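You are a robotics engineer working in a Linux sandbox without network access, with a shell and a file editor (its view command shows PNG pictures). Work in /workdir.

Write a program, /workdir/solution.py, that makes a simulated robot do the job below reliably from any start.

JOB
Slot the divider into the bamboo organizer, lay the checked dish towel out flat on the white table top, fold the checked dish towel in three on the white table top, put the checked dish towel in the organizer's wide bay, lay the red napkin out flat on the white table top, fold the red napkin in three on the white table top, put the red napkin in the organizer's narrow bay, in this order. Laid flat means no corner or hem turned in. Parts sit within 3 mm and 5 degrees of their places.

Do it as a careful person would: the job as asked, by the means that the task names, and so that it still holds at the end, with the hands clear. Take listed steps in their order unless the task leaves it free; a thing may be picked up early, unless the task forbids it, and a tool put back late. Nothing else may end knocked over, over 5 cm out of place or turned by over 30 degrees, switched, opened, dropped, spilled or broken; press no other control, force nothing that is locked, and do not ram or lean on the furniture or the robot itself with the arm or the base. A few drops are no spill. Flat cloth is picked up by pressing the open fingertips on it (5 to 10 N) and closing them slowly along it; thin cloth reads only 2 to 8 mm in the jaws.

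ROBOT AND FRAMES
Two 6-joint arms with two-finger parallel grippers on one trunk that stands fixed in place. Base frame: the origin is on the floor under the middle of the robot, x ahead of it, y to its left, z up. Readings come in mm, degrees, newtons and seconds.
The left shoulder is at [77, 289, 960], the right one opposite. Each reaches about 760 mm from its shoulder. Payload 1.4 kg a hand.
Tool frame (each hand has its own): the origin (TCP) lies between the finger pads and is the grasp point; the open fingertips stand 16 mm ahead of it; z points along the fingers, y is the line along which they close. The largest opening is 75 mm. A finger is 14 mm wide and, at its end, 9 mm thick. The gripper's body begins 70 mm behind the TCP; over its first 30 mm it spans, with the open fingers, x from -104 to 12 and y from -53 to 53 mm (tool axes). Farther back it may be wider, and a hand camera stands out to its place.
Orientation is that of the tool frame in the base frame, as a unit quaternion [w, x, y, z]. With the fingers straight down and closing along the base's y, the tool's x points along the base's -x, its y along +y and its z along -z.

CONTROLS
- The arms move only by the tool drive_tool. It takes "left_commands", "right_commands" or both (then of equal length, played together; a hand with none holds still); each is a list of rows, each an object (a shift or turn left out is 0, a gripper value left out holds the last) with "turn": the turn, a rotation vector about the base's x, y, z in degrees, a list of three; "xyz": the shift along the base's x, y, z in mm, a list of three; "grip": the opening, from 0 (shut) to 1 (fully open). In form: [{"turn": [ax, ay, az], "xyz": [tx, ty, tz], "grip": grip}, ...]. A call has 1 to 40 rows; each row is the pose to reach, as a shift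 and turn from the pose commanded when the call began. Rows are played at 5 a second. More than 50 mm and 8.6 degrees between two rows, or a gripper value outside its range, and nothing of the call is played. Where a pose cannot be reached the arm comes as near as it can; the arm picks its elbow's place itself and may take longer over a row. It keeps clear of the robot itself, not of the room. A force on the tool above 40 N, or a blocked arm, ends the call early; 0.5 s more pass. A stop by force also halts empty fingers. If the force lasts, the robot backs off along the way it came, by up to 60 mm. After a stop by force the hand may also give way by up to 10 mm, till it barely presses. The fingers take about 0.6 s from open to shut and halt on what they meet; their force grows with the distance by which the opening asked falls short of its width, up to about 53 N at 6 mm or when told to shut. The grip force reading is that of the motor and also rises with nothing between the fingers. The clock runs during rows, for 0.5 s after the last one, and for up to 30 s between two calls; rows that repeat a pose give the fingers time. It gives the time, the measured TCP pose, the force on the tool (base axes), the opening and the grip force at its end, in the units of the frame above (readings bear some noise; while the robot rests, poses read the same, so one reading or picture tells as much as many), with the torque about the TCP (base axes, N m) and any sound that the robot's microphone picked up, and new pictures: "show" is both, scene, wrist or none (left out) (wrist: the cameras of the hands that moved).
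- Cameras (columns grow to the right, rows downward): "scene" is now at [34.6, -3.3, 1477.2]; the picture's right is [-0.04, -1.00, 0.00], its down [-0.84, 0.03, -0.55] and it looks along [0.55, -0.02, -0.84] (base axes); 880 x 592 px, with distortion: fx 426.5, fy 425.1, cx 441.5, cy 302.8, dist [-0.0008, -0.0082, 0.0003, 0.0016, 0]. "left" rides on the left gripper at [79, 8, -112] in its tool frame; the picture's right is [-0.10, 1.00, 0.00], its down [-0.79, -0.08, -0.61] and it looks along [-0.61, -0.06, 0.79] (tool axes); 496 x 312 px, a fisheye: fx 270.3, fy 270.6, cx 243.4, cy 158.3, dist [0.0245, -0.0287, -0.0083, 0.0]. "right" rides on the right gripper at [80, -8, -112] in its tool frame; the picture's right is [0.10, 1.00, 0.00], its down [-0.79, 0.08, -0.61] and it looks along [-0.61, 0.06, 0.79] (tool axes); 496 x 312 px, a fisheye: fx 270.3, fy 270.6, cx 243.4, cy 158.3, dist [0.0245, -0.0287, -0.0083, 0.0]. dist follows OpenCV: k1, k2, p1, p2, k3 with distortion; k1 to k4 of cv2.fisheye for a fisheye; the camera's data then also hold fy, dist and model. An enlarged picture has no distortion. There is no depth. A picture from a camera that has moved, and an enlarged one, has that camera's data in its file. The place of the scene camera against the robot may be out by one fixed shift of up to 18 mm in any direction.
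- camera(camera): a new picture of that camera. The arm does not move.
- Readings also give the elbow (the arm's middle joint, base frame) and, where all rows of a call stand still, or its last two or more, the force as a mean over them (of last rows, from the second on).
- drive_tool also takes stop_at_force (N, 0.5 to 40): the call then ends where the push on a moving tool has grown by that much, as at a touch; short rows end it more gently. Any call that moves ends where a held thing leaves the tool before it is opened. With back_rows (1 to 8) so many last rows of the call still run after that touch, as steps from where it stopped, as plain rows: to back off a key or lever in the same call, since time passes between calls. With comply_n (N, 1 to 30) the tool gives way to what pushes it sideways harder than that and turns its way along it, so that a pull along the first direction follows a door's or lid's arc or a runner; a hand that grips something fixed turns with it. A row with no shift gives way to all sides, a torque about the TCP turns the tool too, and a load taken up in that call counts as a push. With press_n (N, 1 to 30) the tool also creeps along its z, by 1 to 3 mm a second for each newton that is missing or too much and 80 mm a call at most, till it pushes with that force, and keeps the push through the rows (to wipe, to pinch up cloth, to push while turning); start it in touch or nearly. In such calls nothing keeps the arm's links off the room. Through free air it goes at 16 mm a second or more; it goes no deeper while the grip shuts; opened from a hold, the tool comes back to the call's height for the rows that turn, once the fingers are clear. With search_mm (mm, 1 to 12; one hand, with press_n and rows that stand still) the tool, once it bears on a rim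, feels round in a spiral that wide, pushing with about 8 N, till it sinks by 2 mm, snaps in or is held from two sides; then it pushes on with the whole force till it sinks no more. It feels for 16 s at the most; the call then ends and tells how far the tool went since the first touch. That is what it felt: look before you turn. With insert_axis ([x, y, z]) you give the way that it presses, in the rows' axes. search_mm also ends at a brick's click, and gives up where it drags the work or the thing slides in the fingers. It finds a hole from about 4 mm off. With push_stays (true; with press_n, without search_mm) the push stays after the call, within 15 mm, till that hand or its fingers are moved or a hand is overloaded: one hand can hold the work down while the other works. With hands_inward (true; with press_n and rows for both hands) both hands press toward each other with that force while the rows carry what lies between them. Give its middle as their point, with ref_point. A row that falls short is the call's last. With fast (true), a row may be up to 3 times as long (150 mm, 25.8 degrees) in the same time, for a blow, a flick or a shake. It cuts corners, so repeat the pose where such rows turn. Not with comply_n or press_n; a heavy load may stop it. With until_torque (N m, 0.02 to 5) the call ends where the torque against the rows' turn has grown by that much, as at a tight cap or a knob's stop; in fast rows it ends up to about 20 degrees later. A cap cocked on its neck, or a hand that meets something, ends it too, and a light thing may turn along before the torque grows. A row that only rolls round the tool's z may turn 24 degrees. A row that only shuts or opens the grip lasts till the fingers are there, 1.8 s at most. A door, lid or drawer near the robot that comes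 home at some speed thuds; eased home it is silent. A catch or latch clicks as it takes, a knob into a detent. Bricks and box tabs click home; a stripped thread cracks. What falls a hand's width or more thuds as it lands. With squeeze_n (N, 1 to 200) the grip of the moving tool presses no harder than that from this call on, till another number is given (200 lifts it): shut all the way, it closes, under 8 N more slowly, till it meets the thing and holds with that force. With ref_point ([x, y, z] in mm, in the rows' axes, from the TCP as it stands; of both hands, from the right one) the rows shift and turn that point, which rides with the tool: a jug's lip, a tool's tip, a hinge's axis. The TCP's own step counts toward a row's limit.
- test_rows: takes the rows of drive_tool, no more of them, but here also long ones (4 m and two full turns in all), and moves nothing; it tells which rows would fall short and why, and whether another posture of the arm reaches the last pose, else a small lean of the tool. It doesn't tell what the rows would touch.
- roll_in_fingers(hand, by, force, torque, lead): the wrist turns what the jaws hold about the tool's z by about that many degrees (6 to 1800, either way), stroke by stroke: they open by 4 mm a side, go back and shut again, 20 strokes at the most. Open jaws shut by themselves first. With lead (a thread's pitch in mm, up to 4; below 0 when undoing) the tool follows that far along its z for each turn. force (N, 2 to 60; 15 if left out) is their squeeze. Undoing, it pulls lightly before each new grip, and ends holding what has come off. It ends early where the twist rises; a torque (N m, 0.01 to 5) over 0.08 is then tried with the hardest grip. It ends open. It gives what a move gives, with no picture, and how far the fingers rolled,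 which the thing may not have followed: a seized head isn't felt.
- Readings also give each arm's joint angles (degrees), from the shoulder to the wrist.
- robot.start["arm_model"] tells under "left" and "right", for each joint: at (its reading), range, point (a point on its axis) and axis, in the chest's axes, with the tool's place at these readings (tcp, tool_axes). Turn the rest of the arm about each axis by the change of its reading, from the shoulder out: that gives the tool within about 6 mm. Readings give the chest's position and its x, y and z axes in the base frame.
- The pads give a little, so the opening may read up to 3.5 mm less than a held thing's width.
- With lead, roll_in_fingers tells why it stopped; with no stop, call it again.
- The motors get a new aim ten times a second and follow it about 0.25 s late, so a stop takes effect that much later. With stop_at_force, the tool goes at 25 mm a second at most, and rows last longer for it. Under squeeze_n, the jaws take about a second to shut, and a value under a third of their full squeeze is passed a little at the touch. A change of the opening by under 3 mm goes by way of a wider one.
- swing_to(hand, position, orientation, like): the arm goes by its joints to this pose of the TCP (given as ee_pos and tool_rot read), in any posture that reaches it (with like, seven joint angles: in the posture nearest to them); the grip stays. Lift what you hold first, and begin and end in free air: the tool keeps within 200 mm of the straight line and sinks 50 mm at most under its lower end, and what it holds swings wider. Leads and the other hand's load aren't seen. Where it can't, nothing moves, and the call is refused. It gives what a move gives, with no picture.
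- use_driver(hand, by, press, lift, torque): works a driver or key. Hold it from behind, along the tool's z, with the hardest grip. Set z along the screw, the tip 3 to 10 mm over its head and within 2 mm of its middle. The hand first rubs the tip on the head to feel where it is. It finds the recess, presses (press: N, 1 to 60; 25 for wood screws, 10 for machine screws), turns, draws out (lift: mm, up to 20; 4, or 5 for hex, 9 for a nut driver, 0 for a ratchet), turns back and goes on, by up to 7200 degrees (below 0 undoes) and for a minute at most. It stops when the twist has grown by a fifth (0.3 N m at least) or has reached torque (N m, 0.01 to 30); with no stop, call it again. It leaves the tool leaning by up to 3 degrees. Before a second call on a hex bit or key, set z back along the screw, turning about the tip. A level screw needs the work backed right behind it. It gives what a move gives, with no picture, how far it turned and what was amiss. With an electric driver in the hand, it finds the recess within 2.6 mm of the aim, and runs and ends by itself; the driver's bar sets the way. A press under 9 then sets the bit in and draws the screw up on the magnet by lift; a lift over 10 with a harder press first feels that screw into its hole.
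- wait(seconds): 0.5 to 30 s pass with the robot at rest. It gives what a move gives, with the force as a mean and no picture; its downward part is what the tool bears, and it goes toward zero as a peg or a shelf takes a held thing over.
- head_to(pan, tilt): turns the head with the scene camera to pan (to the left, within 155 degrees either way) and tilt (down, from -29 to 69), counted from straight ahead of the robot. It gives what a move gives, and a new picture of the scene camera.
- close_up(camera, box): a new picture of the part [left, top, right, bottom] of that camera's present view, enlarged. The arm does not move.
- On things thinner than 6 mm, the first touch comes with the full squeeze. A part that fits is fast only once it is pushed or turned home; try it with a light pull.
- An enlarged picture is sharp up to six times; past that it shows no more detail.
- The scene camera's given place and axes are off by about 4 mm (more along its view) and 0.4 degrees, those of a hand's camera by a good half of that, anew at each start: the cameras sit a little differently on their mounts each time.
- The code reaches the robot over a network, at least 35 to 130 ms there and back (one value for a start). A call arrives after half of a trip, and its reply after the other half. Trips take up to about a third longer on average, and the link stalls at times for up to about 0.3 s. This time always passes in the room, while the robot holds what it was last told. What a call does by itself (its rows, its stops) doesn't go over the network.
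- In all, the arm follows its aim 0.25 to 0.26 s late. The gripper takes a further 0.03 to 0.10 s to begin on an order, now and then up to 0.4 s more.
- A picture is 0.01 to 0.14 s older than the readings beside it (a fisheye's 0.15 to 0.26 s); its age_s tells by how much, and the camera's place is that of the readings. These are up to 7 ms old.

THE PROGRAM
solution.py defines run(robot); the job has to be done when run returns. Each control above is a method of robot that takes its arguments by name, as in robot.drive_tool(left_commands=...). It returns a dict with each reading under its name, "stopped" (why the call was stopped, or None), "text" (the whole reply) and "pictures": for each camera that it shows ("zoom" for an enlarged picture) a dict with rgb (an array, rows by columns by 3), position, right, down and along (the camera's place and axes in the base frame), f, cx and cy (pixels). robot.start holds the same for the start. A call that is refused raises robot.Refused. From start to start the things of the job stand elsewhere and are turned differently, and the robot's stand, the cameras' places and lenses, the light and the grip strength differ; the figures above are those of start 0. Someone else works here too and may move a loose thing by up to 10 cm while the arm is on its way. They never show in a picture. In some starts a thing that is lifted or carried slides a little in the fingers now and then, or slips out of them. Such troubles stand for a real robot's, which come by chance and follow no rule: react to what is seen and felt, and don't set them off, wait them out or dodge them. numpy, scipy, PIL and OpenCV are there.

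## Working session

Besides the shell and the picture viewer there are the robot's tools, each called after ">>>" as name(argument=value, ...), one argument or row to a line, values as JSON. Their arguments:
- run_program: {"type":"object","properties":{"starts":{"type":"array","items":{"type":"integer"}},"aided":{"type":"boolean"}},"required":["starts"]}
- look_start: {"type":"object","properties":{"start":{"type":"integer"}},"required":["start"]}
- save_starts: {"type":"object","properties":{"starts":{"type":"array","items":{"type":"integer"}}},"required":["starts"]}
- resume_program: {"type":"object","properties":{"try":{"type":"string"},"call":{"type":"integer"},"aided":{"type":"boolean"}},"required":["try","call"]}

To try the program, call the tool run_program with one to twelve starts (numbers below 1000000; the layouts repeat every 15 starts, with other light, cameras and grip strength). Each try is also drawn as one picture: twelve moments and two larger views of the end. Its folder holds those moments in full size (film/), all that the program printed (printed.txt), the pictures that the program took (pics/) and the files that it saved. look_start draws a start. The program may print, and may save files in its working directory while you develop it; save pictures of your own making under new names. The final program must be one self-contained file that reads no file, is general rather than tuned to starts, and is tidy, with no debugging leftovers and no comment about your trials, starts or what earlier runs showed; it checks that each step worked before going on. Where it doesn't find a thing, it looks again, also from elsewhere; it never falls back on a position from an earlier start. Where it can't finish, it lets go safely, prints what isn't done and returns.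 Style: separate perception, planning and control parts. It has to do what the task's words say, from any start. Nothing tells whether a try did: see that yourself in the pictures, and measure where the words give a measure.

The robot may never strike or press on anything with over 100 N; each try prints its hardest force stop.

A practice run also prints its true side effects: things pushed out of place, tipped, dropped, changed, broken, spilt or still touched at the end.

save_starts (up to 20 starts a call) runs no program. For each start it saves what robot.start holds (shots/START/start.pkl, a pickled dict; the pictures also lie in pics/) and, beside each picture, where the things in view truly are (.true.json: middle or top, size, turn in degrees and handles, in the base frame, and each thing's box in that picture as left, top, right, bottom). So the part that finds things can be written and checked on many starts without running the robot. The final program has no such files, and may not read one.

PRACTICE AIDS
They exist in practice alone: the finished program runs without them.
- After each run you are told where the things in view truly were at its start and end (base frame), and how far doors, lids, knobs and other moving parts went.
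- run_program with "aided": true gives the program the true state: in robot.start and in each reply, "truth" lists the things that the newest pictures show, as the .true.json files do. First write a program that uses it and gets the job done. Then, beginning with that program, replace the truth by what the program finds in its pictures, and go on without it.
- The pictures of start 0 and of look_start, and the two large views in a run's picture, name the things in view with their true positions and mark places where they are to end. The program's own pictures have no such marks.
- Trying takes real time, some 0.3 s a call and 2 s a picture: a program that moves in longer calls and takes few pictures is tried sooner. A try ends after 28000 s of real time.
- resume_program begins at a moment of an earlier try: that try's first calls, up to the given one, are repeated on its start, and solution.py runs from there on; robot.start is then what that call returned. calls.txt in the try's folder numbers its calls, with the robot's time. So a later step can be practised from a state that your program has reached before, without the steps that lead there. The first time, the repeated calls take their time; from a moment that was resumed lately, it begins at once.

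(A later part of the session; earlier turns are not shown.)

```bash
cd /workdir; cat src/d_ctl.py src/e_look.py src/e_retry.py
```

```text
# ---------------------------------------------------------------------------------------------
# Control
# ---------------------------------------------------------------------------------------------

FAST, CARRY, SLOW = 210.0, 120.0, 40.0
PRESS_GIVE = 1.8
PLANNED_GAP, LEAST_GAP, GUARD = 11.0, 2.0, 6.0
ROWS_PER_SECOND, ROWS_PER_CALL, ROW_TURN = 5.0, 40, 7.5
DOWN_SPEEDS, OUT_SPEEDS = [FAST, CARRY, CARRY], [CARRY, FAST, FAST]


class Arms:
    """Both arms, moved in true poses and kept clear of each other."""

    def __init__(self, robot):
        self.robot = robot
        self.state = dict(robot.start)
        self.settled = True
        self.errors = {hand: ArmErrors(hand) for hand in SIDE}

    def call(self, control, **arguments):
        try:
            reply = getattr(self.robot, control)(**arguments)
        except self.robot.Refused as refusal:
            raise Setback(f"{control} was refused: {refusal}") from refusal
        self.state.update(reply)
        self.settled = control == "wait" or (self.settled and control not in ("drive_tool", "swing_to"))
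        return reply

    def reading(self, hand):
        w, x, y, z = self.state[hand + "_tool_rot"]
        rot = Rotation.from_quat([x, y, z, w]).as_matrix()
        return Pose(np.array(self.state[hand + "_ee_pos"]) + FINGER_REACH * rot[:, 2], rot)

    def pose(self, hand):
        return self.errors[hand].correct(self.reading(hand))

    def force(self, hand):
        return np.array(self.state[hand + "_wrist_force"], float)

    def opening(self, hand):
        return self.state[hand + "_opening"]

    def hand_picture(self, hand):
        """A picture from the hand's camera, taken once the hand is at rest."""
        if not self.settled:
            self.call("wait", seconds=0.8)
        data = self.call("camera", camera=hand)["pictures"][hand]
        return Picture(data).remount(self.reading(hand), self.pose(hand), self.errors[hand].camera)

    def aim(self, hand, pose):
        """The reading at which the hand truly stands at the pose, leant if reaching needs it."""
        return within_reach(hand, self.errors[hand].correct(pose, -1), 4.0)

    def play(self, rows, grips=None, heed_slips=True, **options):
        """Drive through read poses, one a row; gives why it stopped early, or None.

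        `grips` gives a hand one opening (mm), or one for each row.
        """
        count, first, origins = len(next(iter(rows.values()))), 0, None
        while first < count:
            origins, last, commands = origins or {hand: self.reading(hand) for hand in rows}, first + ROWS_PER_CALL, {}
            for hand, poses in rows.items():
                lines = [{"xyz": (pose.tcp - origins[hand].tcp).tolist(),
                          "turn": turn_between(origins[hand].rot, pose.rot).tolist()} for pose in poses[first:last]]
                if grips and hand in grips:
                    for line, width in zip(lines, np.broadcast_to(grips[hand], count)[first:]):
                        line["grip"] = min(float(width / FULL_OPENING), 1.0)
                commands[hand + "_commands"] = lines
            reply = self.call("drive_tool", **commands, **options)
            if reply["stopped"] and (heed_slips or "left the tool" not in reply["stopped"]):
                return reply["stopped"]
            short = re.search(r"(?:as far as the arm can:|stopped in) row (\d+)", reply["text"])
            first = first + int(short.group(1)) if short else min(last, count)
            origins = None if short else {hand: poses[first - 1] for hand, poses in rows.items()}
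        return None

    def readings(self):
        return {hand: self.reading(hand) for hand in SIDE}

    def corrected(self, readings):
        return {hand: self.errors[hand].correct(pose) for hand, pose in readings.items()}

    def route(self, ways, speed, start=None):
        """Rows through the waypoints, at these speeds (mm/s) for the legs, eased in and out."""
        track, clock = [start or self.readings()], [0.0]
        here = self.corrected(track[0])
        legs = len(next(iter(ways.values())))
        for leg, leg_speed in enumerate(np.broadcast_to(speed, legs)):
            goal = {hand: ways[hand][leg] for hand in ways}
            parts = 1 + int(max(max(norm(goal[h].tip - here[h].tip) / 25, norm(turn_between(here[h].rot, goal[h].rot)) / 8)
                                for h in ways))
            for part in range(1, parts + 1):
                last, step = track[-1], {h: self.aim(h, here[h].toward(goal[h], part / parts)) for h in ways}
                clock.append(clock[-1] + 1e-3 + max(
                    max(norm(step[h].tcp - last[h].tcp) * ROWS_PER_SECOND / leg_speed,
                        norm(turn_between(last[h].rot, step[h].rot)) / ROW_TURN) for h in ways))
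                track.append(step)
            here = goal
        count, paces = 0, np.zeros(0)
        while paces.sum() < clock[-1]:
            count += 1
            paces = np.minimum(1.0, 0.45 * np.minimum(np.arange(count) + 1, count - np.arange(count)))
        marks = np.interp(np.cumsum(paces) * clock[-1] / paces.sum(), clock, np.arange(len(clock)))
        firsts = np.minimum(marks.astype(int), len(track) - 2)
        return {h: [track[i][h].toward(track[i + 1][h], mark - i) for i, mark in zip(firsts, marks)] for h in ways}

    def gap(self, readings):
        """How near the arms come to each other, truly or by the robot's own, more wary reckoning."""
        return min(arm_gap(self.corrected(readings)), arm_gap(readings) - GUARD)

    def gap_at(self, poses):
        return self.gap({hand: self.errors[hand].correct(pose, -1) for hand, pose in poses.items()})

    def passable(self, rows, start, gap=LEAST_GAP):
        """Whether the arms keep this far apart and within their joints' ranges on these rows."""
        least_gap = min(gap, self.gap(start) - 5)
        least_room = min(-4.0, *(joint_room(hand, start[hand]) - 3 for hand in rows))
        return all(self.gap({**start, **row}) > least_gap
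                   and all(joint_room(hand, pose) > least_room for hand, pose in row.items())
                   for row in (dict(zip(rows, poses)) for poses in zip(*rows.values())))

    def after(self, start, ways, speed, gap):
        """The readings at the end of these ways; None where the arms cannot pass along them."""
        rows = self.route(ways, speed, start)
        return {**start, **{hand: poses[-1] for hand, poses in rows.items()}} if self.passable(rows, start, gap) else None

    def find_moves(self, start, choice, poses, speed, gap=PLANNED_GAP):
        """Passable ways out of `choice(poses)`, for the hands together or else in turn, and the readings after them."""
        for groups in [[list(poses)]] + [[[hand], [OTHER[hand]]] for hand in poses if len(poses) > 1]:
            moves, now = [], start
            for group in groups:
                trials = ((ways, self.after(now, ways, speed, gap)) for ways in choice({hand: poses[hand] for hand in group}))
                ways, now = next((trial for trial in trials if trial[1]), (None, None))
                if not now:
                    break
                moves.append(ways)
            else:
                return moves, now
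        return None, None

    def can_follow(self, ways):
        """Whether the hands can come down on these ways, follow them and draw back again."""
        if not ways:
            return False
        now = self.find_moves(self.readings(), ways_down, {h: way[0].shifted(UP * HOVER) for h, way in ways.items()}, DOWN_SPEEDS)[1]
        now = now and self.after(now, {hand: way + [way[-1].shifted(UP * HOVER)] for hand, way in ways.items()}, CARRY, PLANNED_GAP)
        return bool(now and self.find_moves(now, ways_out, self.corrected({h: now[h] for h in ways}), OUT_SPEEDS)[1])

    def move(self, ways, speed=FAST, grips=None, hold=0, **options):
        """Move hands through lists of true poses; a Setback if they cannot pass or do not arrive."""
        rows = {hand: poses + poses[-1:] * hold for hand, poses in self.route(ways, speed).items()}
        if not self.passable(rows, self.readings()):
            raise Setback("the arms cannot pass along their ways")
        stopped = self.play(rows, grips, **options)
        if stopped and "left the tool" in stopped:
            raise Setback("the held thing slipped out")
        if stopped:
            raise Setback(stopped)
        if max(norm(self.reading(hand).tip - rows[hand][-1].tip) for hand in rows) > 50:
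            raise Setback("a hand did not arrive")

    def shift(self, shifts, speed=SLOW, **options):
        self.move({hand: [self.pose(hand).shifted(shift)] for hand, shift in shifts.items()}, speed, **options)

    def stand(self, hands, rows, grips=None, **options):
        return self.play({hand: [self.reading(hand)] * rows for hand in hands}, grips, **options)

    def get_there(self, choice, poses, speed, **options):
        moves = next(filter(None, (self.find_moves(self.readings(), choice, poses, speed, gap)[0]
                                   for gap in (2 * PLANNED_GAP, PLANNED_GAP, LEAST_GAP + 2))), None)
        if not moves:
            raise Setback("the arms find no way past each other")
        for ways in moves:
            self.move(ways, speed, **options)

    def hover(self, goals, opening):
        """Come down from above to just over these poses."""
        self.get_there(ways_down, {hand: goal.shifted(UP * HOVER) for hand, goal in goals.items()}, DOWN_SPEEDS,
                       grips=dict.fromkeys(goals, opening), hold=1)

    def park(self):
        """Rise and draw back out of the scene camera's view; where no way is found, the arms swing back by their joints."""
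        def away():
            return {hand: self.pose(hand) for hand in SIDE if norm(self.pose(hand).tip - PARKED[hand].tip) > 40}

        with suppress(Setback):
            if away():
                self.get_there(ways_out, away(), OUT_SPEEDS, heed_slips=False,
                               grips={hand: max(self.opening(hand), 20) for hand in SIDE})
        for hand in list(away()) * 2:
            with suppress(Setback):
                if hand in away():
                    self.swing_back(hand)
        if away():
            raise Setback("the arms cannot draw back")
        for errors in self.errors.values():
            errors.trim[:] = 0

    def swing_back(self, hand):
        log('swing back', hand)  # dev
        with suppress(Setback):
            self.play({hand: [self.reading(hand).shifted(UP * height) for height in range(15, 121, 15)]}, heed_slips=False)
        goal = self.aim(hand, PARKED[hand])
        x, y, z, w = Rotation.from_matrix(goal.rot).as_quat()
        self.call("swing_to", hand=hand, position=goal.tcp.tolist(), orientation=[w, x, y, z],
                  like=list(self.robot.start[hand + "_joint angles"]))

    def touch_down(self, hands, press):
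        """Let the fingertips sink till they bear on what is below them with about `press` newtons."""
        for _ in range(12):
            before = {hand: self.reading(hand).tip[2] for hand in hands}
            self.press({hand: [self.reading(hand)] * 4 for hand in hands}, press)
            if all(before[h] - self.reading(h).tip[2] < 2 or self.force(h)[2] > max(0.8 * press, 5) for h in hands):
                return
        raise Setback("the fingers meet nothing below them")

    def press(self, rows, press, grips=None):
        """Play rows while the fingertips keep pressing down."""
        stopped = self.play(rows, grips, heed_slips=False, press_n=press, insert_axis=[0, 0, -1])
        if stopped:
            raise Setback(stopped)

    def slide(self, ways, press, speed=80.0):
        """Draw the fingertips, which rest at the ways' beginnings, along them with a light push."""
        offsets = {hand: self.pose(hand).tip - way[0].tip for hand, way in ways.items()}
        rows = self.route({hand: [pose.shifted(offsets[hand]) for pose in way[1:]] for hand, way in ways.items()}, speed)
        self.press({hand: poses + poses[-1:] * 2 for hand, poses in rows.items()}, press)
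        self.shift({hand: UP * 18 for hand in ways}, 60)

    def work_through(self, hand, poses, widths, rows=4):
        """Move a hand through these poses with an opening for each, in so many rows from one to the next."""
        shares = np.arange(1, rows + 1) / rows
        steps = [self.aim(hand, start.toward(end, share)) for start, end in zip(poses, poses[1:]) for share in shares]
        grips = [start + (end - start) * share for start, end in zip(widths, widths[1:]) for share in shares]
        stopped = self.play({hand: steps + steps[-1:] * 3}, {hand: grips + grips[-1:] * 3}, heed_slips=False)
        if stopped:
            raise Setback(stopped)

    def work_fingers(self, hands, widths, press):
        """Take the pressing fingers through these openings, with a slight creep that keeps the joints from sticking."""
        rows = {hand: [self.reading(hand).shifted(0.3 * row * at_height(self.reading(hand).rot[:2, 1], 0))
                       for row in range(len(widths))] for hand in hands}
        self.press(rows, press, dict.fromkeys(hands, widths))

    def gather(self, hands, press):
        """Shut the open fingertips slowly along the cloth that they press on, and lift a little."""
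        self.work_fingers(hands, PLEAT_WIDTH * np.array([0.8, 0.6, 0.4, 0.2, 0, 0]), press)
        self.play(self.route({hand: [self.pose(hand).shifted(UP * 12)] for hand in hands}, 30))

    def smooth_out(self, hands, press=6.0):
        """Let go by undoing the pinch, which presses the gathered cloth flat again."""
        self.touch_down(hands, press)
        self.work_fingers(hands, PLEAT_WIDTH * np.array([0.2, 0.4, 0.6, 0.8, 1, 1, 1]), press)
        self.shift({hand: UP * 25 for hand in hands}, 60)


# ---------------------------------------------------------------------------------------------
# Looking about
# ---------------------------------------------------------------------------------------------

class Station:
    """The robot at its table: it looks, and keeps what it has found."""
    GAZES = ((0.0, 56.0), (-25.0, 54.0), (25.0, 54.0), (0.0, 44.0))

    def __init__(self, robot):
        self.arms = Arms(robot)
        self.gaze = self.scene = self.organizer = self.rest = self.front = self.slot = None
        self.level, self.camera_shift = TABLE_HEIGHT, np.zeros(3)

    @property
    def obstacles(self):
        return [box for box in (self.organizer, self.rest) if box]

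    def scene_picture(self, data):
        return Picture({**data, "position": data["position"] - self.camera_shift})

    def overview(self):
        self.scene = self.scene_picture(self.arms.call("camera", camera="scene")["pictures"]["scene"])
        return self.scene

    def close_up(self, points, margin=10):
        pixels, size = self.scene.project(np.array(points, float)), np.array(self.scene.rgb.shape[1::-1])
        box = np.r_[np.clip(pixels.min(0) - margin, 0, size - 20), np.clip(pixels.max(0) + margin, 20, size)]
        return self.scene_picture(self.arms.call("close_up", camera="scene", box=[int(v) for v in box])["pictures"]["zoom"])

    def whole_view(self):
        return TopView(self.scene, (200, -650), (950, 600), self.level, 3.0)

    def look_for(self, find, *what):
        """Find a thing in a new picture; where it is not found, look again with the head turned."""
        for gaze in self.GAZES:
            if gaze != self.gaze:
                self.arms.call("head_to", pan=gaze[0], tilt=gaze[1])
                self.gaze = gaze
            self.overview()
            try:
                return find(*what)
            except Setback:
                if gaze == self.GAZES[-1]:
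                    raise

    def search(self, find, *what):
        """Take the hands out of the view and look for a thing."""
        self.arms.park()
        return self.look_for(find, *what)

    def fit_organizer(self, x, y, yaw):
        """The organizer near a guess, the length of its outline that agrees, and the picture of it."""
        picture = self.close_up(Box.standing([x, y], self.level, yaw, ORGANIZER_SIZE + 20).corners())
        values, agreeing = fit_boxes(picture, lambda v: [Box.standing(v[:2], v[3], v[2], ORGANIZER_SIZE)],
                                     [x, y, yaw, self.level], [20, 20, 5, 0.01 if self.organizer else 15], 30)
        log('organizer', values[:2] - D['off'][:2], values[2], agreeing)  # dev
        return Box.standing(values[:2], values[3], values[2], ORGANIZER_SIZE), agreeing, picture

    def find_organizer(self):
        """Fit the organizer where it last stood, else wherever a wooden patch of its size shows."""
        guesses = [[*box.centre[:2], box.yaw] for box in [self.organizer] if box]
        for centre, sides, yaw in wood_patches(self.whole_view(), self.scene.origin, 45):
            if norm(sides - ORGANIZER_SIZE[:2] - 20) < 70:
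                guesses.append([*centre, wrap(yaw, 90)])
        for guess in guesses:
            box, agreeing, picture = self.fit_organizer(*guess)
            if agreeing > 600:
                self.organizer, self.level = box, box.foot
                return picture
        raise Setback("the organizer is not in view")

    def organizer_stays(self):
        """Whether the organizer still stands where it did; an arm may hide part of it."""
        self.overview()
        box, agreeing, _ = self.fit_organizer(*self.organizer.centre[:2], self.organizer.yaw)
        return agreeing > 300 and norm(box.corners() - self.organizer.corners()).max() < 4

    def follow_organizer(self):
        """Keep track of the organizer while an arm hides part of it; tells whether it is seen well enough."""
        self.overview()
        box, agreeing, _ = self.fit_organizer(*self.organizer.centre[:2], self.organizer.yaw)
        shift = norm(box.corners() - self.organizer.corners()).max()
        if agreeing > 550 and shift > 1.5:
            self.organizer = box
        return agreeing > 550 or (agreeing > 300 and shift < 4)

    def survey(self):
        """Find the organizer, the side of its slot and the table's front edge."""
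        picture = self.find_organizer()
        self.slot = slot_side(picture, self.organizer)
        self.front = front_edge(self.whole_view())

    def recentre(self):
        """Put the error that both arms seem to share down to the place of the scene camera."""
        poses = {hand: Pose(np.array([430.0, 80 * side, self.level]), pointing(-30 * side, 10)) for hand, side in SIDE.items()}
        shift = np.mean([pose.tip - poses[hand].tip for hand, pose in self.arms.corrected(poses).items()], axis=0)
        for errors in self.arms.errors.values():
            errors.shift_arm(-shift)
        self.organizer.centre = self.organizer.centre - shift
        self.camera_shift, self.level, self.front = self.camera_shift + shift, self.level - shift[2], self.front - shift[0]
        D['off'] = D['off'] - shift; log('recentre', shift, D['off'])  # dev

    def loose_wood(self):
        return wood_patches(self.whole_view(), self.scene.origin, 6, self.organizer)

    def find_divider(self):
        """The divider where it stands, in its rest or in the organizer."""
        for centre, sides, yaw in self.loose_wood():
            if 200 < sides[0] < 360 and 25 < sides[1] < 110:
                guess = [*centre, yaw, 0]
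                picture = self.close_up(divider_in_rest(guess, self.level)[0].corners(), 20)
                values, agreeing = fit_boxes(picture, lambda v: divider_in_rest(v, self.level), guess, [20, 20, 5, 20], 25)
                if agreeing > 380:
                    divider, self.rest = divider_in_rest(values, self.level)
                    return divider
        picture = self.find_organizer()
        guesses = [self.seat().moved([0, aside, abs(pitch) / 7.5 * RIM / 2], pitch) for aside in (-10, 0, 10) for pitch in (-7.5, 0, 7.5)]
        guesses += [self.slantwise()] + standing_places(picture, self.organizer)
        divider, agreeing = max((fit_divider(picture, guess, 8) for guess in guesses), key=lambda fit: fit[1])
        log('in organizer', self.seat().offset(divider), divider.yaw, agreeing)  # dev
        if agreeing < 280:
            raise Setback("the divider is not in view")
        return divider

    def find_rest(self):
        """Note where the empty rest stands, if it shows."""
        for centre, sides, yaw in self.loose_wood():
            if norm(sides - REST_SIZE[:2] - 12) < 30:
                picture = self.close_up(Box.standing(centre, self.level, yaw, REST_SIZE + 30).corners())
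                values, agreeing = fit_boxes(picture, lambda v: [Box.standing(v[:2], self.level, v[2], REST_SIZE)],
                                             [*centre, yaw], [10, 10, 5], 15)
                if agreeing > 150:
                    self.rest = Box.standing(values[:2], self.level, values[2], REST_SIZE)

    def measure_divider(self, guess, gate):
        self.overview()
        return fit_divider(self.close_up(guess.corners(), 15 + gate // 2), guess, gate)

    def measure_held_divider(self, guess):
        hand_picture = self.arms.hand_picture("right")
        self.overview()
        return fit_held_divider(hand_picture, self.close_up(guess.corners(), 25), guess, self.organizer)

    def seat(self):
        """The divider as it stands in the slot."""
        height = ORGANIZER_FLOOR + (DIVIDER_SIZE[2] - ORGANIZER_SIZE[2]) / 2
        return Box(self.organizer.point([0, self.slot * SLOT_OFFSET, height]), self.organizer.rot, DIVIDER_SIZE)

    def slantwise(self):
        """The divider as it stands free on the organizer's floor, from corner to corner."""
        return self.seat().moved([0, -self.slot * SLOT_OFFSET, 0], yaw=40)

    def check_seated(self):
        """A Setback unless the divider's outline fits the slot better than with an end left on the rim."""
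        self.find_organizer()
        seat = self.seat()
        picture = self.close_up(seat.corners(), 25)
        seen, agreeing = fit_divider(picture, seat, 8)
        raised = max(fit_divider(picture, seat.moved(UP * RIM / 2, pitch), 8)[1] for pitch in (-7.5, 7.5))
        log('seated', seat.offset(seen), agreeing, raised)  # dev
        if agreeing < max(200, raised) or abs(seat.offset(seen)[1]) > 2.5:
            raise Setback("the divider is not seen in the slot")

    def bay(self, cloth):
        """The floor of the bay that the cloth belongs in."""
        side = -self.slot if cloth.wide_bay else self.slot
        wall = side * (ORGANIZER_SIZE[1] / 2 - ORGANIZER_WALL)
        divider = self.slot * SLOT_OFFSET + side * DIVIDER_SIZE[1] / 2
        return Sheet(self.organizer.point([0, (wall + divider) / 2, 0])[:2], self.organizer.yaw,
                     ORGANIZER_SIZE[0] - 2 * ORGANIZER_WALL, abs(wall - divider))

    def home(self, cloth):
        return home_sheet(cloth, self.organizer, self.rest, self.front)

    def find_cloth(self, cloth, height=1.0):
        """The cloth's outline, taken to lie this high over the table."""
        view = TopView(self.scene, (200, -650), (950, 600), self.level + height, 3.0)
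        lines = view.outlines(view.cloth_mask(cloth), 1500)
        if not lines:
            raise Setback(f"the {cloth.name} is not in view")
        points = np.vstack([line for line in lines if norm(line.mean(0) - lines[0].mean(0)) < cloth.length])
        low, high = points.min(0) - 35, points.max(0) + 35
        picture = self.close_up([[x, y, self.level + height] for x in (low[0], high[0]) for y in (low[1], high[1])], 0)
        self.picture = picture  # dev
        view = TopView(picture, low, high, self.level + height)
        lines = view.outlines(view.cloth_mask(cloth), 1500)
        if not lines:
            raise Setback(f"the {cloth.name} is not clear in the picture")
        return Sighting(cloth, view, lines[0])

    def free_spot(self, wish):
        """The bare place on the table nearest to `wish`."""
        view = self.whole_view()
        bare = view.seen & (np.abs(view.warm) < 0.2) & (view.light > -0.7)
        places = view.points[view.morph(view.morph(bare, cv2.MORPH_CLOSE, 3), cv2.MORPH_ERODE, 36)][:, :2]
        if not len(places):
            raise Setback("there is no bare place on the table")
        return places[np.argmin(norm(places - wish))]


def let_go(station):
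    """Lower whatever the hands hold to just over what lies below, open them and draw back."""
    arms = station.arms
    holding = [hand for hand in SIDE if 0.45 < arms.opening(hand) < 15]
    if holding:
        with suppress(Setback):
            arms.move({hand: [lowered(arms.pose(hand), station.level, station.obstacles)] for hand in holding}, 80)
        arms.stand(holding, 3, dict.fromkeys(holding, 30), heed_slips=False)
    arms.park()


def retry(station, count, step, *arguments):
    """Try a step up to `count` times, letting go in between."""
    for _ in range(count - 1):
        try:
            return step(station, *arguments)
        except Setback:
            let_go(station)
    return step(station, *arguments)
```

```bash
cd /workdir; cat src/f_div.py src/h_run.py; cat src/a_base.py
```

```text
# ---------------------------------------------------------------------------------------------
# The job: getting ready and slotting the divider
# ---------------------------------------------------------------------------------------------

def calibrate(station, hand):
    """Learn an arm's errors from its camera's views of the organizer and a touch on the table."""
    arms, views = station.arms, []
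    errors = arms.errors[hand] = ArmErrors(hand)
    station.search(station.find_organizer)
    centre, spot = station.organizer.centre, station.free_spot([360, 130 * SIDE[hand] + 50])
    if norm(centre - FOOT[hand]) < 600:
        stands = [(-155, 0, 250, 0, 8), (-35, 0, 160, 0, 0), (-90, 110, 170, -25, 0), (-10, 220, 130, -75, 0)]
    else:
        stands = [(-130, 340, 170, -60, 20), (0, 320, 130, -85, 20), (-5, 220, 130, -70, 30), (-90, 200, 190, -55, 35)]
    for x, y, height, yaw, pitch in stands:
        tip = at_height(centre[:2] + [x, y], station.level + height)
        arms.move({hand: [Pose(tip, pointing(yaw, pitch))]}, grips={hand: 0}, hold=1)
        views.append((arms.reading(hand), arms.hand_picture(hand)))
    errors.camera = np.median([camera_slip(picture, pose) for pose, picture in views], axis=0)
    for pose, picture in views:
        picture.remount(pose, pose, errors.camera)
    fit_arm_errors(errors, views, station.organizer)
    down = Pose(at_height(spot, station.level), pointing(azimuth(hand, spot)))
    arms.move({hand: [down.shifted(UP * 130), down.shifted(UP * 22)]}, [FAST, CARRY])
    arms.touch_down([hand], 7)
    sag = arms.pose(hand).tip[2] - station.level
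    log('cal', hand, errors.values, sag)  # dev
    if abs(sag) > 20:
        raise Setback(f"the {hand} hand does not meet the table where it is seen")
    errors.shift_arm(-sag * UP)
    arms.shift({hand: UP * 15})
    if not station.search(station.organizer_stays):
        raise Setback("the organizer has moved")


def get_ready(station):
    station.search(station.survey)
    for hand in ("right", "left"):
        retry(station, 3, calibrate, hand)
    station.recentre()


def take_divider(station):
    """Grip the divider's top edge and lift it; gives it as carried."""
    arms = station.arms
    divider = station.search(station.find_divider)
    grasp = plan_divider_grasp(divider)
    if grasp is None:
        raise Setback("the divider is out of reach")
    back = -grasp.open_pose.rot[:, 2]
    hover = grasp.open_pose.shifted(25 * (back + UP))
    arms.move({"right": [hover.shifted(70 * UP + 40 * back), hover]}, [FAST, CARRY], {"right": 46}, hold=2)
    seen, agreeing = station.measure_divider(divider, 6)
    if agreeing < 60 or abs(divider.offset(seen)[1]) > 3:
        raise Setback("the divider has moved")
    for _ in range(2):
        arms.move({"right": [grasp.open_pose]}, SLOW, hold=1)
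    closing = [arms.aim("right", grasp.open_pose.toward(grasp.shut_pose, share)) for share in np.arange(1, 7) / 6]
    arms.play({"right": closing}, {"right": [42, 38, 34, 30, 26, 22]})
    held, upward = grasp.shut_pose, grasp.divider.rot[:, 2]
    for _ in range(4):
        arms.move({"right": [held]}, SLOW, hold=2)
        arms.stand(["right"], 5, {"right": [17, 12, 6, 0, 0]})
        log('closed', arms.opening("right"), (arms.pose("right").tip - held.tip) @ grasp.divider.rot)  # dev
        if arms.opening("right") > 11:
            held = held.shifted(5 * upward)
        elif arms.opening("right") > 4 and (arms.pose("right").tip - held.tip) @ upward < 4:
            break
        arms.stand(["right"], 2, {"right": 22})
    else:
        raise Setback("the fingers do not shut well on the divider")
    arms.move({"right": [held.shifted(UP * 30), held.shifted(UP * 100)]}, [25, CARRY])
    return Carried(held, grasp.divider)


def holds_divider(arms):
    return 4 < arms.opening("right") < 11


def bring(arms, carried, boxes, speed, hold=0):
    """Carry the divider through these places."""
    if not holds_divider(arms):
        raise Setback("the divider is not in the hand")
    arms.move({"right": [carried.pose(box) for box in boxes]}, speed, hold=hold)


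def stand_slantwise(station, carried):
    """Press the carried divider on the organizer's floor, which levels it; gives it as carried then."""
    arms = station.arms
    for _ in range(3):
        bring(arms, carried, [station.slantwise().moved(UP * 110)], CARRY)
        if station.follow_organizer():
            break
        bring(arms, carried, [Box.standing(WAITING, station.level + 170, 0, DIVIDER_SIZE)], CARRY, hold=2)
        station.look_for(station.find_organizer)
    slantwise = station.slantwise()
    bring(arms, carried, [slantwise.moved(UP * 12)], CARRY, hold=1)
    arms.touch_down(["right"], 6)
    touching = arms.pose("right").shifted(UP * PRESS_GIVE)
    box = carried.box(touching)
    return Carried(touching, box.moved(UP * (slantwise.centre - box.centre), pitch=np.degrees(np.arcsin(box.rot[2, 0]))))


def true_up(station, carried):
    """Level the carried divider, then look how it hangs over the slot."""
    carried, arms = stand_slantwise(station, carried), station.arms
    bring(arms, carried, [carried.box(arms.pose("right")).moved(UP * (RIM + 27))], CARRY)
    bring(arms, carried, [entering(station.seat(), depth) for depth in (-32, -12)], [CARRY, SLOW], hold=2)
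    seen = station.measure_held_divider(carried.box(arms.pose("right")))
    log('trued', carried.box(arms.pose("right")).offset(seen), seen.yaw - carried.box(arms.pose("right")).yaw)  # dev
    return Carried(arms.pose("right"), seen)


def ease_in(station, carried, aside):
    """Lead the divider's near end into the slot and let the far end follow; tells whether it reached the floor."""
    arms, seat = station.arms, station.seat().moved([0, aside, 0])
    for _ in range(4):
        bring(arms, carried, [entering(seat, -30), entering(seat, -7)], SLOW, hold=2)
        log('hover', entering(seat, -7).offset(carried.box(arms.pose("right"))))  # dev
        if norm(entering(seat, -7).offset(carried.box(arms.pose("right")))[:2]) < 1.2:
            break
    tlog(station, 'hover')  # dev
    bring(arms, carried, [entering(seat, 28), entering(seat, 31, 0)], 20)
    log('down', entering(seat, 31, 0).offset(carried.box(arms.pose("right"))))  # dev
    for press in (6, 10):
        arms.touch_down(["right"], press)
        offset = seat.offset(carried.box(arms.pose("right")))
        log('pressed', press, offset); tlog(station, 'press')  # dev
        if not 0.5 < offset[2] < 7:
            break
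    return offset[2] < 5 and abs(offset[1]) < 6


def insert_divider(station):
    """Take the divider and seat it in the organizer's slot."""
    arms, carried = station.arms, take_divider(station)
    for aside in (0, 0, -2, 2):
        try:
            if ease_in(station, true_up(station, carried), aside):
                break
        except Setback:
            if not holds_divider(arms):
                raise
        arms.shift({"right": UP * max(station.level + 125 - arms.pose("right").tip[2], 0)}, 25)
    else:
        stand_slantwise(station, carried)
    arms.stand(["right"], 2, {"right": 30})
    arms.shift({"right": UP * 50}, 80)
    station.search(station.check_seated)


def slot_divider(station):
    retry(station, 4, insert_divider)
    station.find_rest()


def run(robot):
    station, done = Station(robot), Counter()
    try:
        get_ready(station)
        slot_divider(station)
        done["divider"] = 1
        keep(station, 's0')  # dev
        for cloth in (TOWEL, NAPKIN):
            put_away(station, cloth, done)
        print("Done: the divider is in its slot, and both cloths lie folded in their bays.")
    except Setback as setback:
        with suppress(Setback):
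            let_go(station)
        left = ["slot the divider"][done["divider"]:]
        for cloth in (TOWEL, NAPKIN):
            left += [f"{step} the {cloth.name}" for step in ("lay flat", "fold", "stow")][done[cloth]:]
        print(f"Stopped, as {setback}. Not done: {', '.join(left)}.")
"""Slot the divider into the organizer, then flatten, fold in three and stow the towel and the napkin.

Parts: geometry, the arm model, perception, planning, control, and the job that ties them together.
Lengths are in mm, angles in degrees, forces in newtons, all in the base frame.
"""
import re
from collections import Counter
from contextlib import suppress
from dataclasses import dataclass
from itertools import combinations, permutations, product, takewhile

import cv2
import numpy as np
from scipy import ndimage, optimize
from scipy.spatial.transform import Rotation

SIDE = {"left": 1.0, "right": -1.0}
OTHER = {"left": "right", "right": "left"}
UP = np.array([0.0, 0.0, 1.0])


class Setback(Exception):
    """A step did not work; the caller may look again and retry."""


# ---------------------------------------------------------------------------------------------
# Geometry
# ---------------------------------------------------------------------------------------------

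def norm(v):
    return np.linalg.norm(v, axis=-1)


def unit(v):
    v = np.asarray(v, float)
    return v / np.maximum(norm(v), 1e-9)[..., None]


def heading(angle):
    """The level unit vector (x, y) with this bearing."""
    return np.array([np.cos(np.radians(angle)), np.sin(np.radians(angle))])


def bearing(v):
    return np.degrees(np.arctan2(v[1], v[0]))


def wrap(angle, period=360.0):
    return (angle + period / 2) % period - period / 2


def leftward(v):
    return np.array([-v[1], v[0]])


def at_height(xy, z):
    return np.array([xy[0], xy[1], z], float)


def turn(axis, angle):
    return Rotation.from_rotvec(unit(axis) * angle, degrees=True).as_matrix()


def turn_between(start, end):
    """The rotation vector that takes one orientation to another."""
    return Rotation.from_matrix(end @ start.T).as_rotvec(degrees=True)


# ---------------------------------------------------------------------------------------------
# Arm model
# ---------------------------------------------------------------------------------------------

FINGER_REACH = 16.0
FULL_OPENING = 75.0
FOOT = {hand: np.array([60.0, 300.0 * side, 960.0]) for hand, side in SIDE.items()}
SHOULDER_OFFSET, UPPER_ARM, FOREARM, FOREARM_KINK, WRIST_LINK = 20.0, 264.0, 252.3, 13.8, 74.1
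STAND_FRONT, STAND_TOP = 172.0, 850.0
WRIST_TO_TCP = np.array([44.0, 0.0, 166.3])
JOINT_LOW = np.array([-148.0, -88.0, 28.0, -88.0, 2.0, -118.0])
JOINT_HIGH = np.array([173.0, 118.0, 175.0, 84.0, 178.0, 118.0])
# Balls (x, y, z, radius in the tool frame) that cover the fingers, the gripper and its camera.
HAND_BALLS = np.array([
    [0, 0, 0, 18], [-8, 0, -32, 32], [-20, 25, -78, 36], [-20, -25, -78, 36], [-72, 22, -85, 36],
    [-72, -22, -85, 36], [-50, 22, -52, 29], [-50, -22, -52, 29], [-44, 0, -128, 38], [35, 0, -105, 18],
    [82, 0, -114, 22]], float)
# A finger's outline: height over the tip, reach toward the tool's -x, thickness.
FINGER_OUTLINE = np.array([[0, 7, 4], [10, 15, 6], [20, 23, 8], [30, 32, 12], [40, 41, 16], [48, 49, 20],
                           [55, 60, 23], [62, 77, 26], [68, 100, 28]], float)


@dataclass
class Pose:
    """A hand's fingertip point and tool orientation."""
    tip: np.ndarray
    rot: np.ndarray

    @property
    def tcp(self):
        return self.tip - FINGER_REACH * self.rot[:, 2]

    def shifted(self, shift):
        return Pose(self.tip + shift, self.rot)

    def turned(self, axis, angle):
        return Pose(self.tip, turn(axis, angle) @ self.rot)

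    def toward(self, other, share):
        part = Rotation.from_rotvec(turn_between(self.rot, other.rot) * share, degrees=True)
        return Pose(self.tip + (other.tip - self.tip) * share, part.as_matrix() @ self.rot)


def pointing(yaw=0.0, pitch=0.0, roll=0.0):
    """Fingers down, facing `yaw`; `pitch` swings them that way and `roll` to its left."""
    facing = Rotation.from_euler("ZXY", [yaw, roll, -pitch], degrees=True)
    return facing.as_matrix() @ np.diag([-1.0, 1.0, -1.0])


def azimuth(hand, point):
    return bearing(np.asarray(point)[:2] - FOOT[hand][:2])


def posture(hand, pose):
    """Joint angles and link points for a pose, or None where the arm is too short."""
    wrist = pose.tcp - pose.rot @ WRIST_TO_TCP
    swing = azimuth(hand, wrist)
    out, across = at_height(heading(swing), 0), at_height(heading(swing + 90), 0)
    fingers = pose.rot[:, 2]
    dip = np.arctan2(fingers @ out, fingers[2]) % (2 * np.pi)
    along = np.sin(dip) * out + np.cos(dip) * UP
    front = np.sin(dip) * UP - np.cos(dip) * out
    shoulder, knuckle = FOOT[hand] + SHOULDER_OFFSET * out, wrist - WRIST_LINK * along
    span = knuckle - shoulder
    cosine = (span @ span - UPPER_ARM ** 2 - FOREARM ** 2) / (2 * UPPER_ARM * FOREARM)
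    if abs(cosine) > 1:
        return None
    bend = np.arccos(cosine)
    lift = np.arctan2(span @ out, span[2]) - np.arctan2(FOREARM * np.sin(bend), UPPER_ARM + FOREARM * cosine)
    elbow = shoulder + UPPER_ARM * (np.sin(lift) * out + np.cos(lift) * UP)
    angles = np.degrees([0, lift, bend, dip - lift - bend, np.arccos(np.clip(fingers @ across, -1, 1)),
                         np.arctan2(pose.rot[:, 1] @ front, -pose.rot[:, 0] @ front)])
    angles += [-SIDE[hand] * swing, 0, FOREARM_KINK, -FOREARM_KINK, 0, 0]
    over = np.cos(lift + bend) * -out + np.sin(lift + bend) * UP
    return angles, (shoulder, elbow, elbow + 55 * over, knuckle, wrist, front)


def joint_room(hand, pose):
    """Degrees left to the nearest joint limit; negative where the pose is out of reach."""
    found = posture(hand, pose)
    return -99.0 if found is None else min((found[0] - JOINT_LOW).min(), (JOINT_HIGH - found[0]).min())


def stand_room(pose):
    """How far the hand's camera keeps from the crossbar of the robot's stand."""
    x, _, z = pose.tcp + pose.rot @ HAND_BALLS[-1, :3]
    return max(x - STAND_FRONT, z - STAND_TOP) - HAND_BALLS[-1, 3]


def within_reach(hand, pose, room=3.0):
    """The pose with the fingers leant just as far as the stand and the arm's length need."""
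    for _ in range(30):
        if stand_room(pose) > 3:
            break
        pose = pose.turned([0, 1, 0], 1.0)
    axis = at_height(heading(azimuth(hand, pose.tip) - 90), 0)
    for lean in np.arange(0.0, 80.0, 1.5):
        leant = pose.turned(axis, lean)
        if joint_room(hand, leant) >= room:
            return leant
    return pose


def hand_balls(pose):
    return np.c_[pose.tcp + HAND_BALLS[:, :3] @ pose.rot.T, HAND_BALLS[:, 3]]


def hand_points(pose, opening):
    """Points on the outline of the fingers and on the camera's underside."""
    points = [[x, way * (opening / 2 + thickness), -height] for height, reach, thickness in FINGER_OUTLINE
              for x in (7, -reach / 2, -reach) for way in (-1, 1)]
    points += [[x, y, z] for x, z in ((82, -122), (99, -139)) for y in (-22, 22)]
    return pose.tip + np.array(points) @ pose.rot.T


def arm_balls(hand, pose):
    """Balls (x, y, z, radius) that cover the whole arm."""
    found = posture(hand, pose)
    if found is None:
        return hand_balls(pose)
    shoulder, elbow, crest, knuckle, wrist, front = found[1]
    links = [(shoulder, elbow, 52, 6), (crest, knuckle, 46, 6), (wrist, wrist + 72 * front, 36, 3)]
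    balls = [np.c_[np.linspace(a, b, count), np.full(count, radius)] for a, b, radius, count in links]
    return np.vstack(balls + [hand_balls(pose)])


def gap_between(first, second):
    """The least distance between two sets of balls."""
    return (norm(first[:, None, :3] - second[None, :, :3]) - first[:, None, 3] - second[None, :, 3]).min()


def arm_gap(poses):
    return gap_between(*(arm_balls(hand, poses[hand]) for hand in SIDE))


class ArmErrors:
    """How a hand's true pose, in the frame that the scene camera measures in, differs from its reading.

    The model is an offset for each joint, a shift of the whole arm and a shift of the hand.
    """
    SPREAD = np.array([0.5, 0.15, 0.15, 3.0, 2.5, 4.0, 10.0, 10.0, 10.0, 0.4, 0.4, 0.4])

    def __init__(self, hand):
        self.hand = hand
        self.values = np.zeros(len(self.SPREAD))
        self.trim = np.zeros(3)
        self.camera = np.zeros(3)

    def effects(self, pose):
        """The shift and turn of the fingertips for a unit of each model value."""
        shoulder, elbow, _, knuckle, wrist, front = posture(self.hand, within_reach(self.hand, pose, -20))[1]
        across = at_height(heading(azimuth(self.hand, wrist) + 90), 0)
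        joints = [(FOOT[self.hand], UP), (shoulder, across), (elbow, across), (knuckle, across),
                  (wrist, front), (wrist, pose.rot[:, 2])]
        turning = [np.r_[np.radians(np.cross(axis, pose.tip - point)), axis] for point, axis in joints]
        return np.c_[np.transpose(turning), np.eye(6, 3), np.eye(6, 3) @ pose.rot]

    def shift_arm(self, shift):
        self.values[6:9] += shift

    def correct(self, pose, sign=1.0):
        """The true pose for a reading; with sign -1, the reading for a true pose."""
        error = self.effects(pose) @ self.values + np.r_[self.trim, 0, 0, 0]
        return displaced(pose, sign * error)


def displaced(pose, error):
    return Pose(pose.tip + error[:3], Rotation.from_rotvec(error[3:], degrees=True).as_matrix() @ pose.rot)
```

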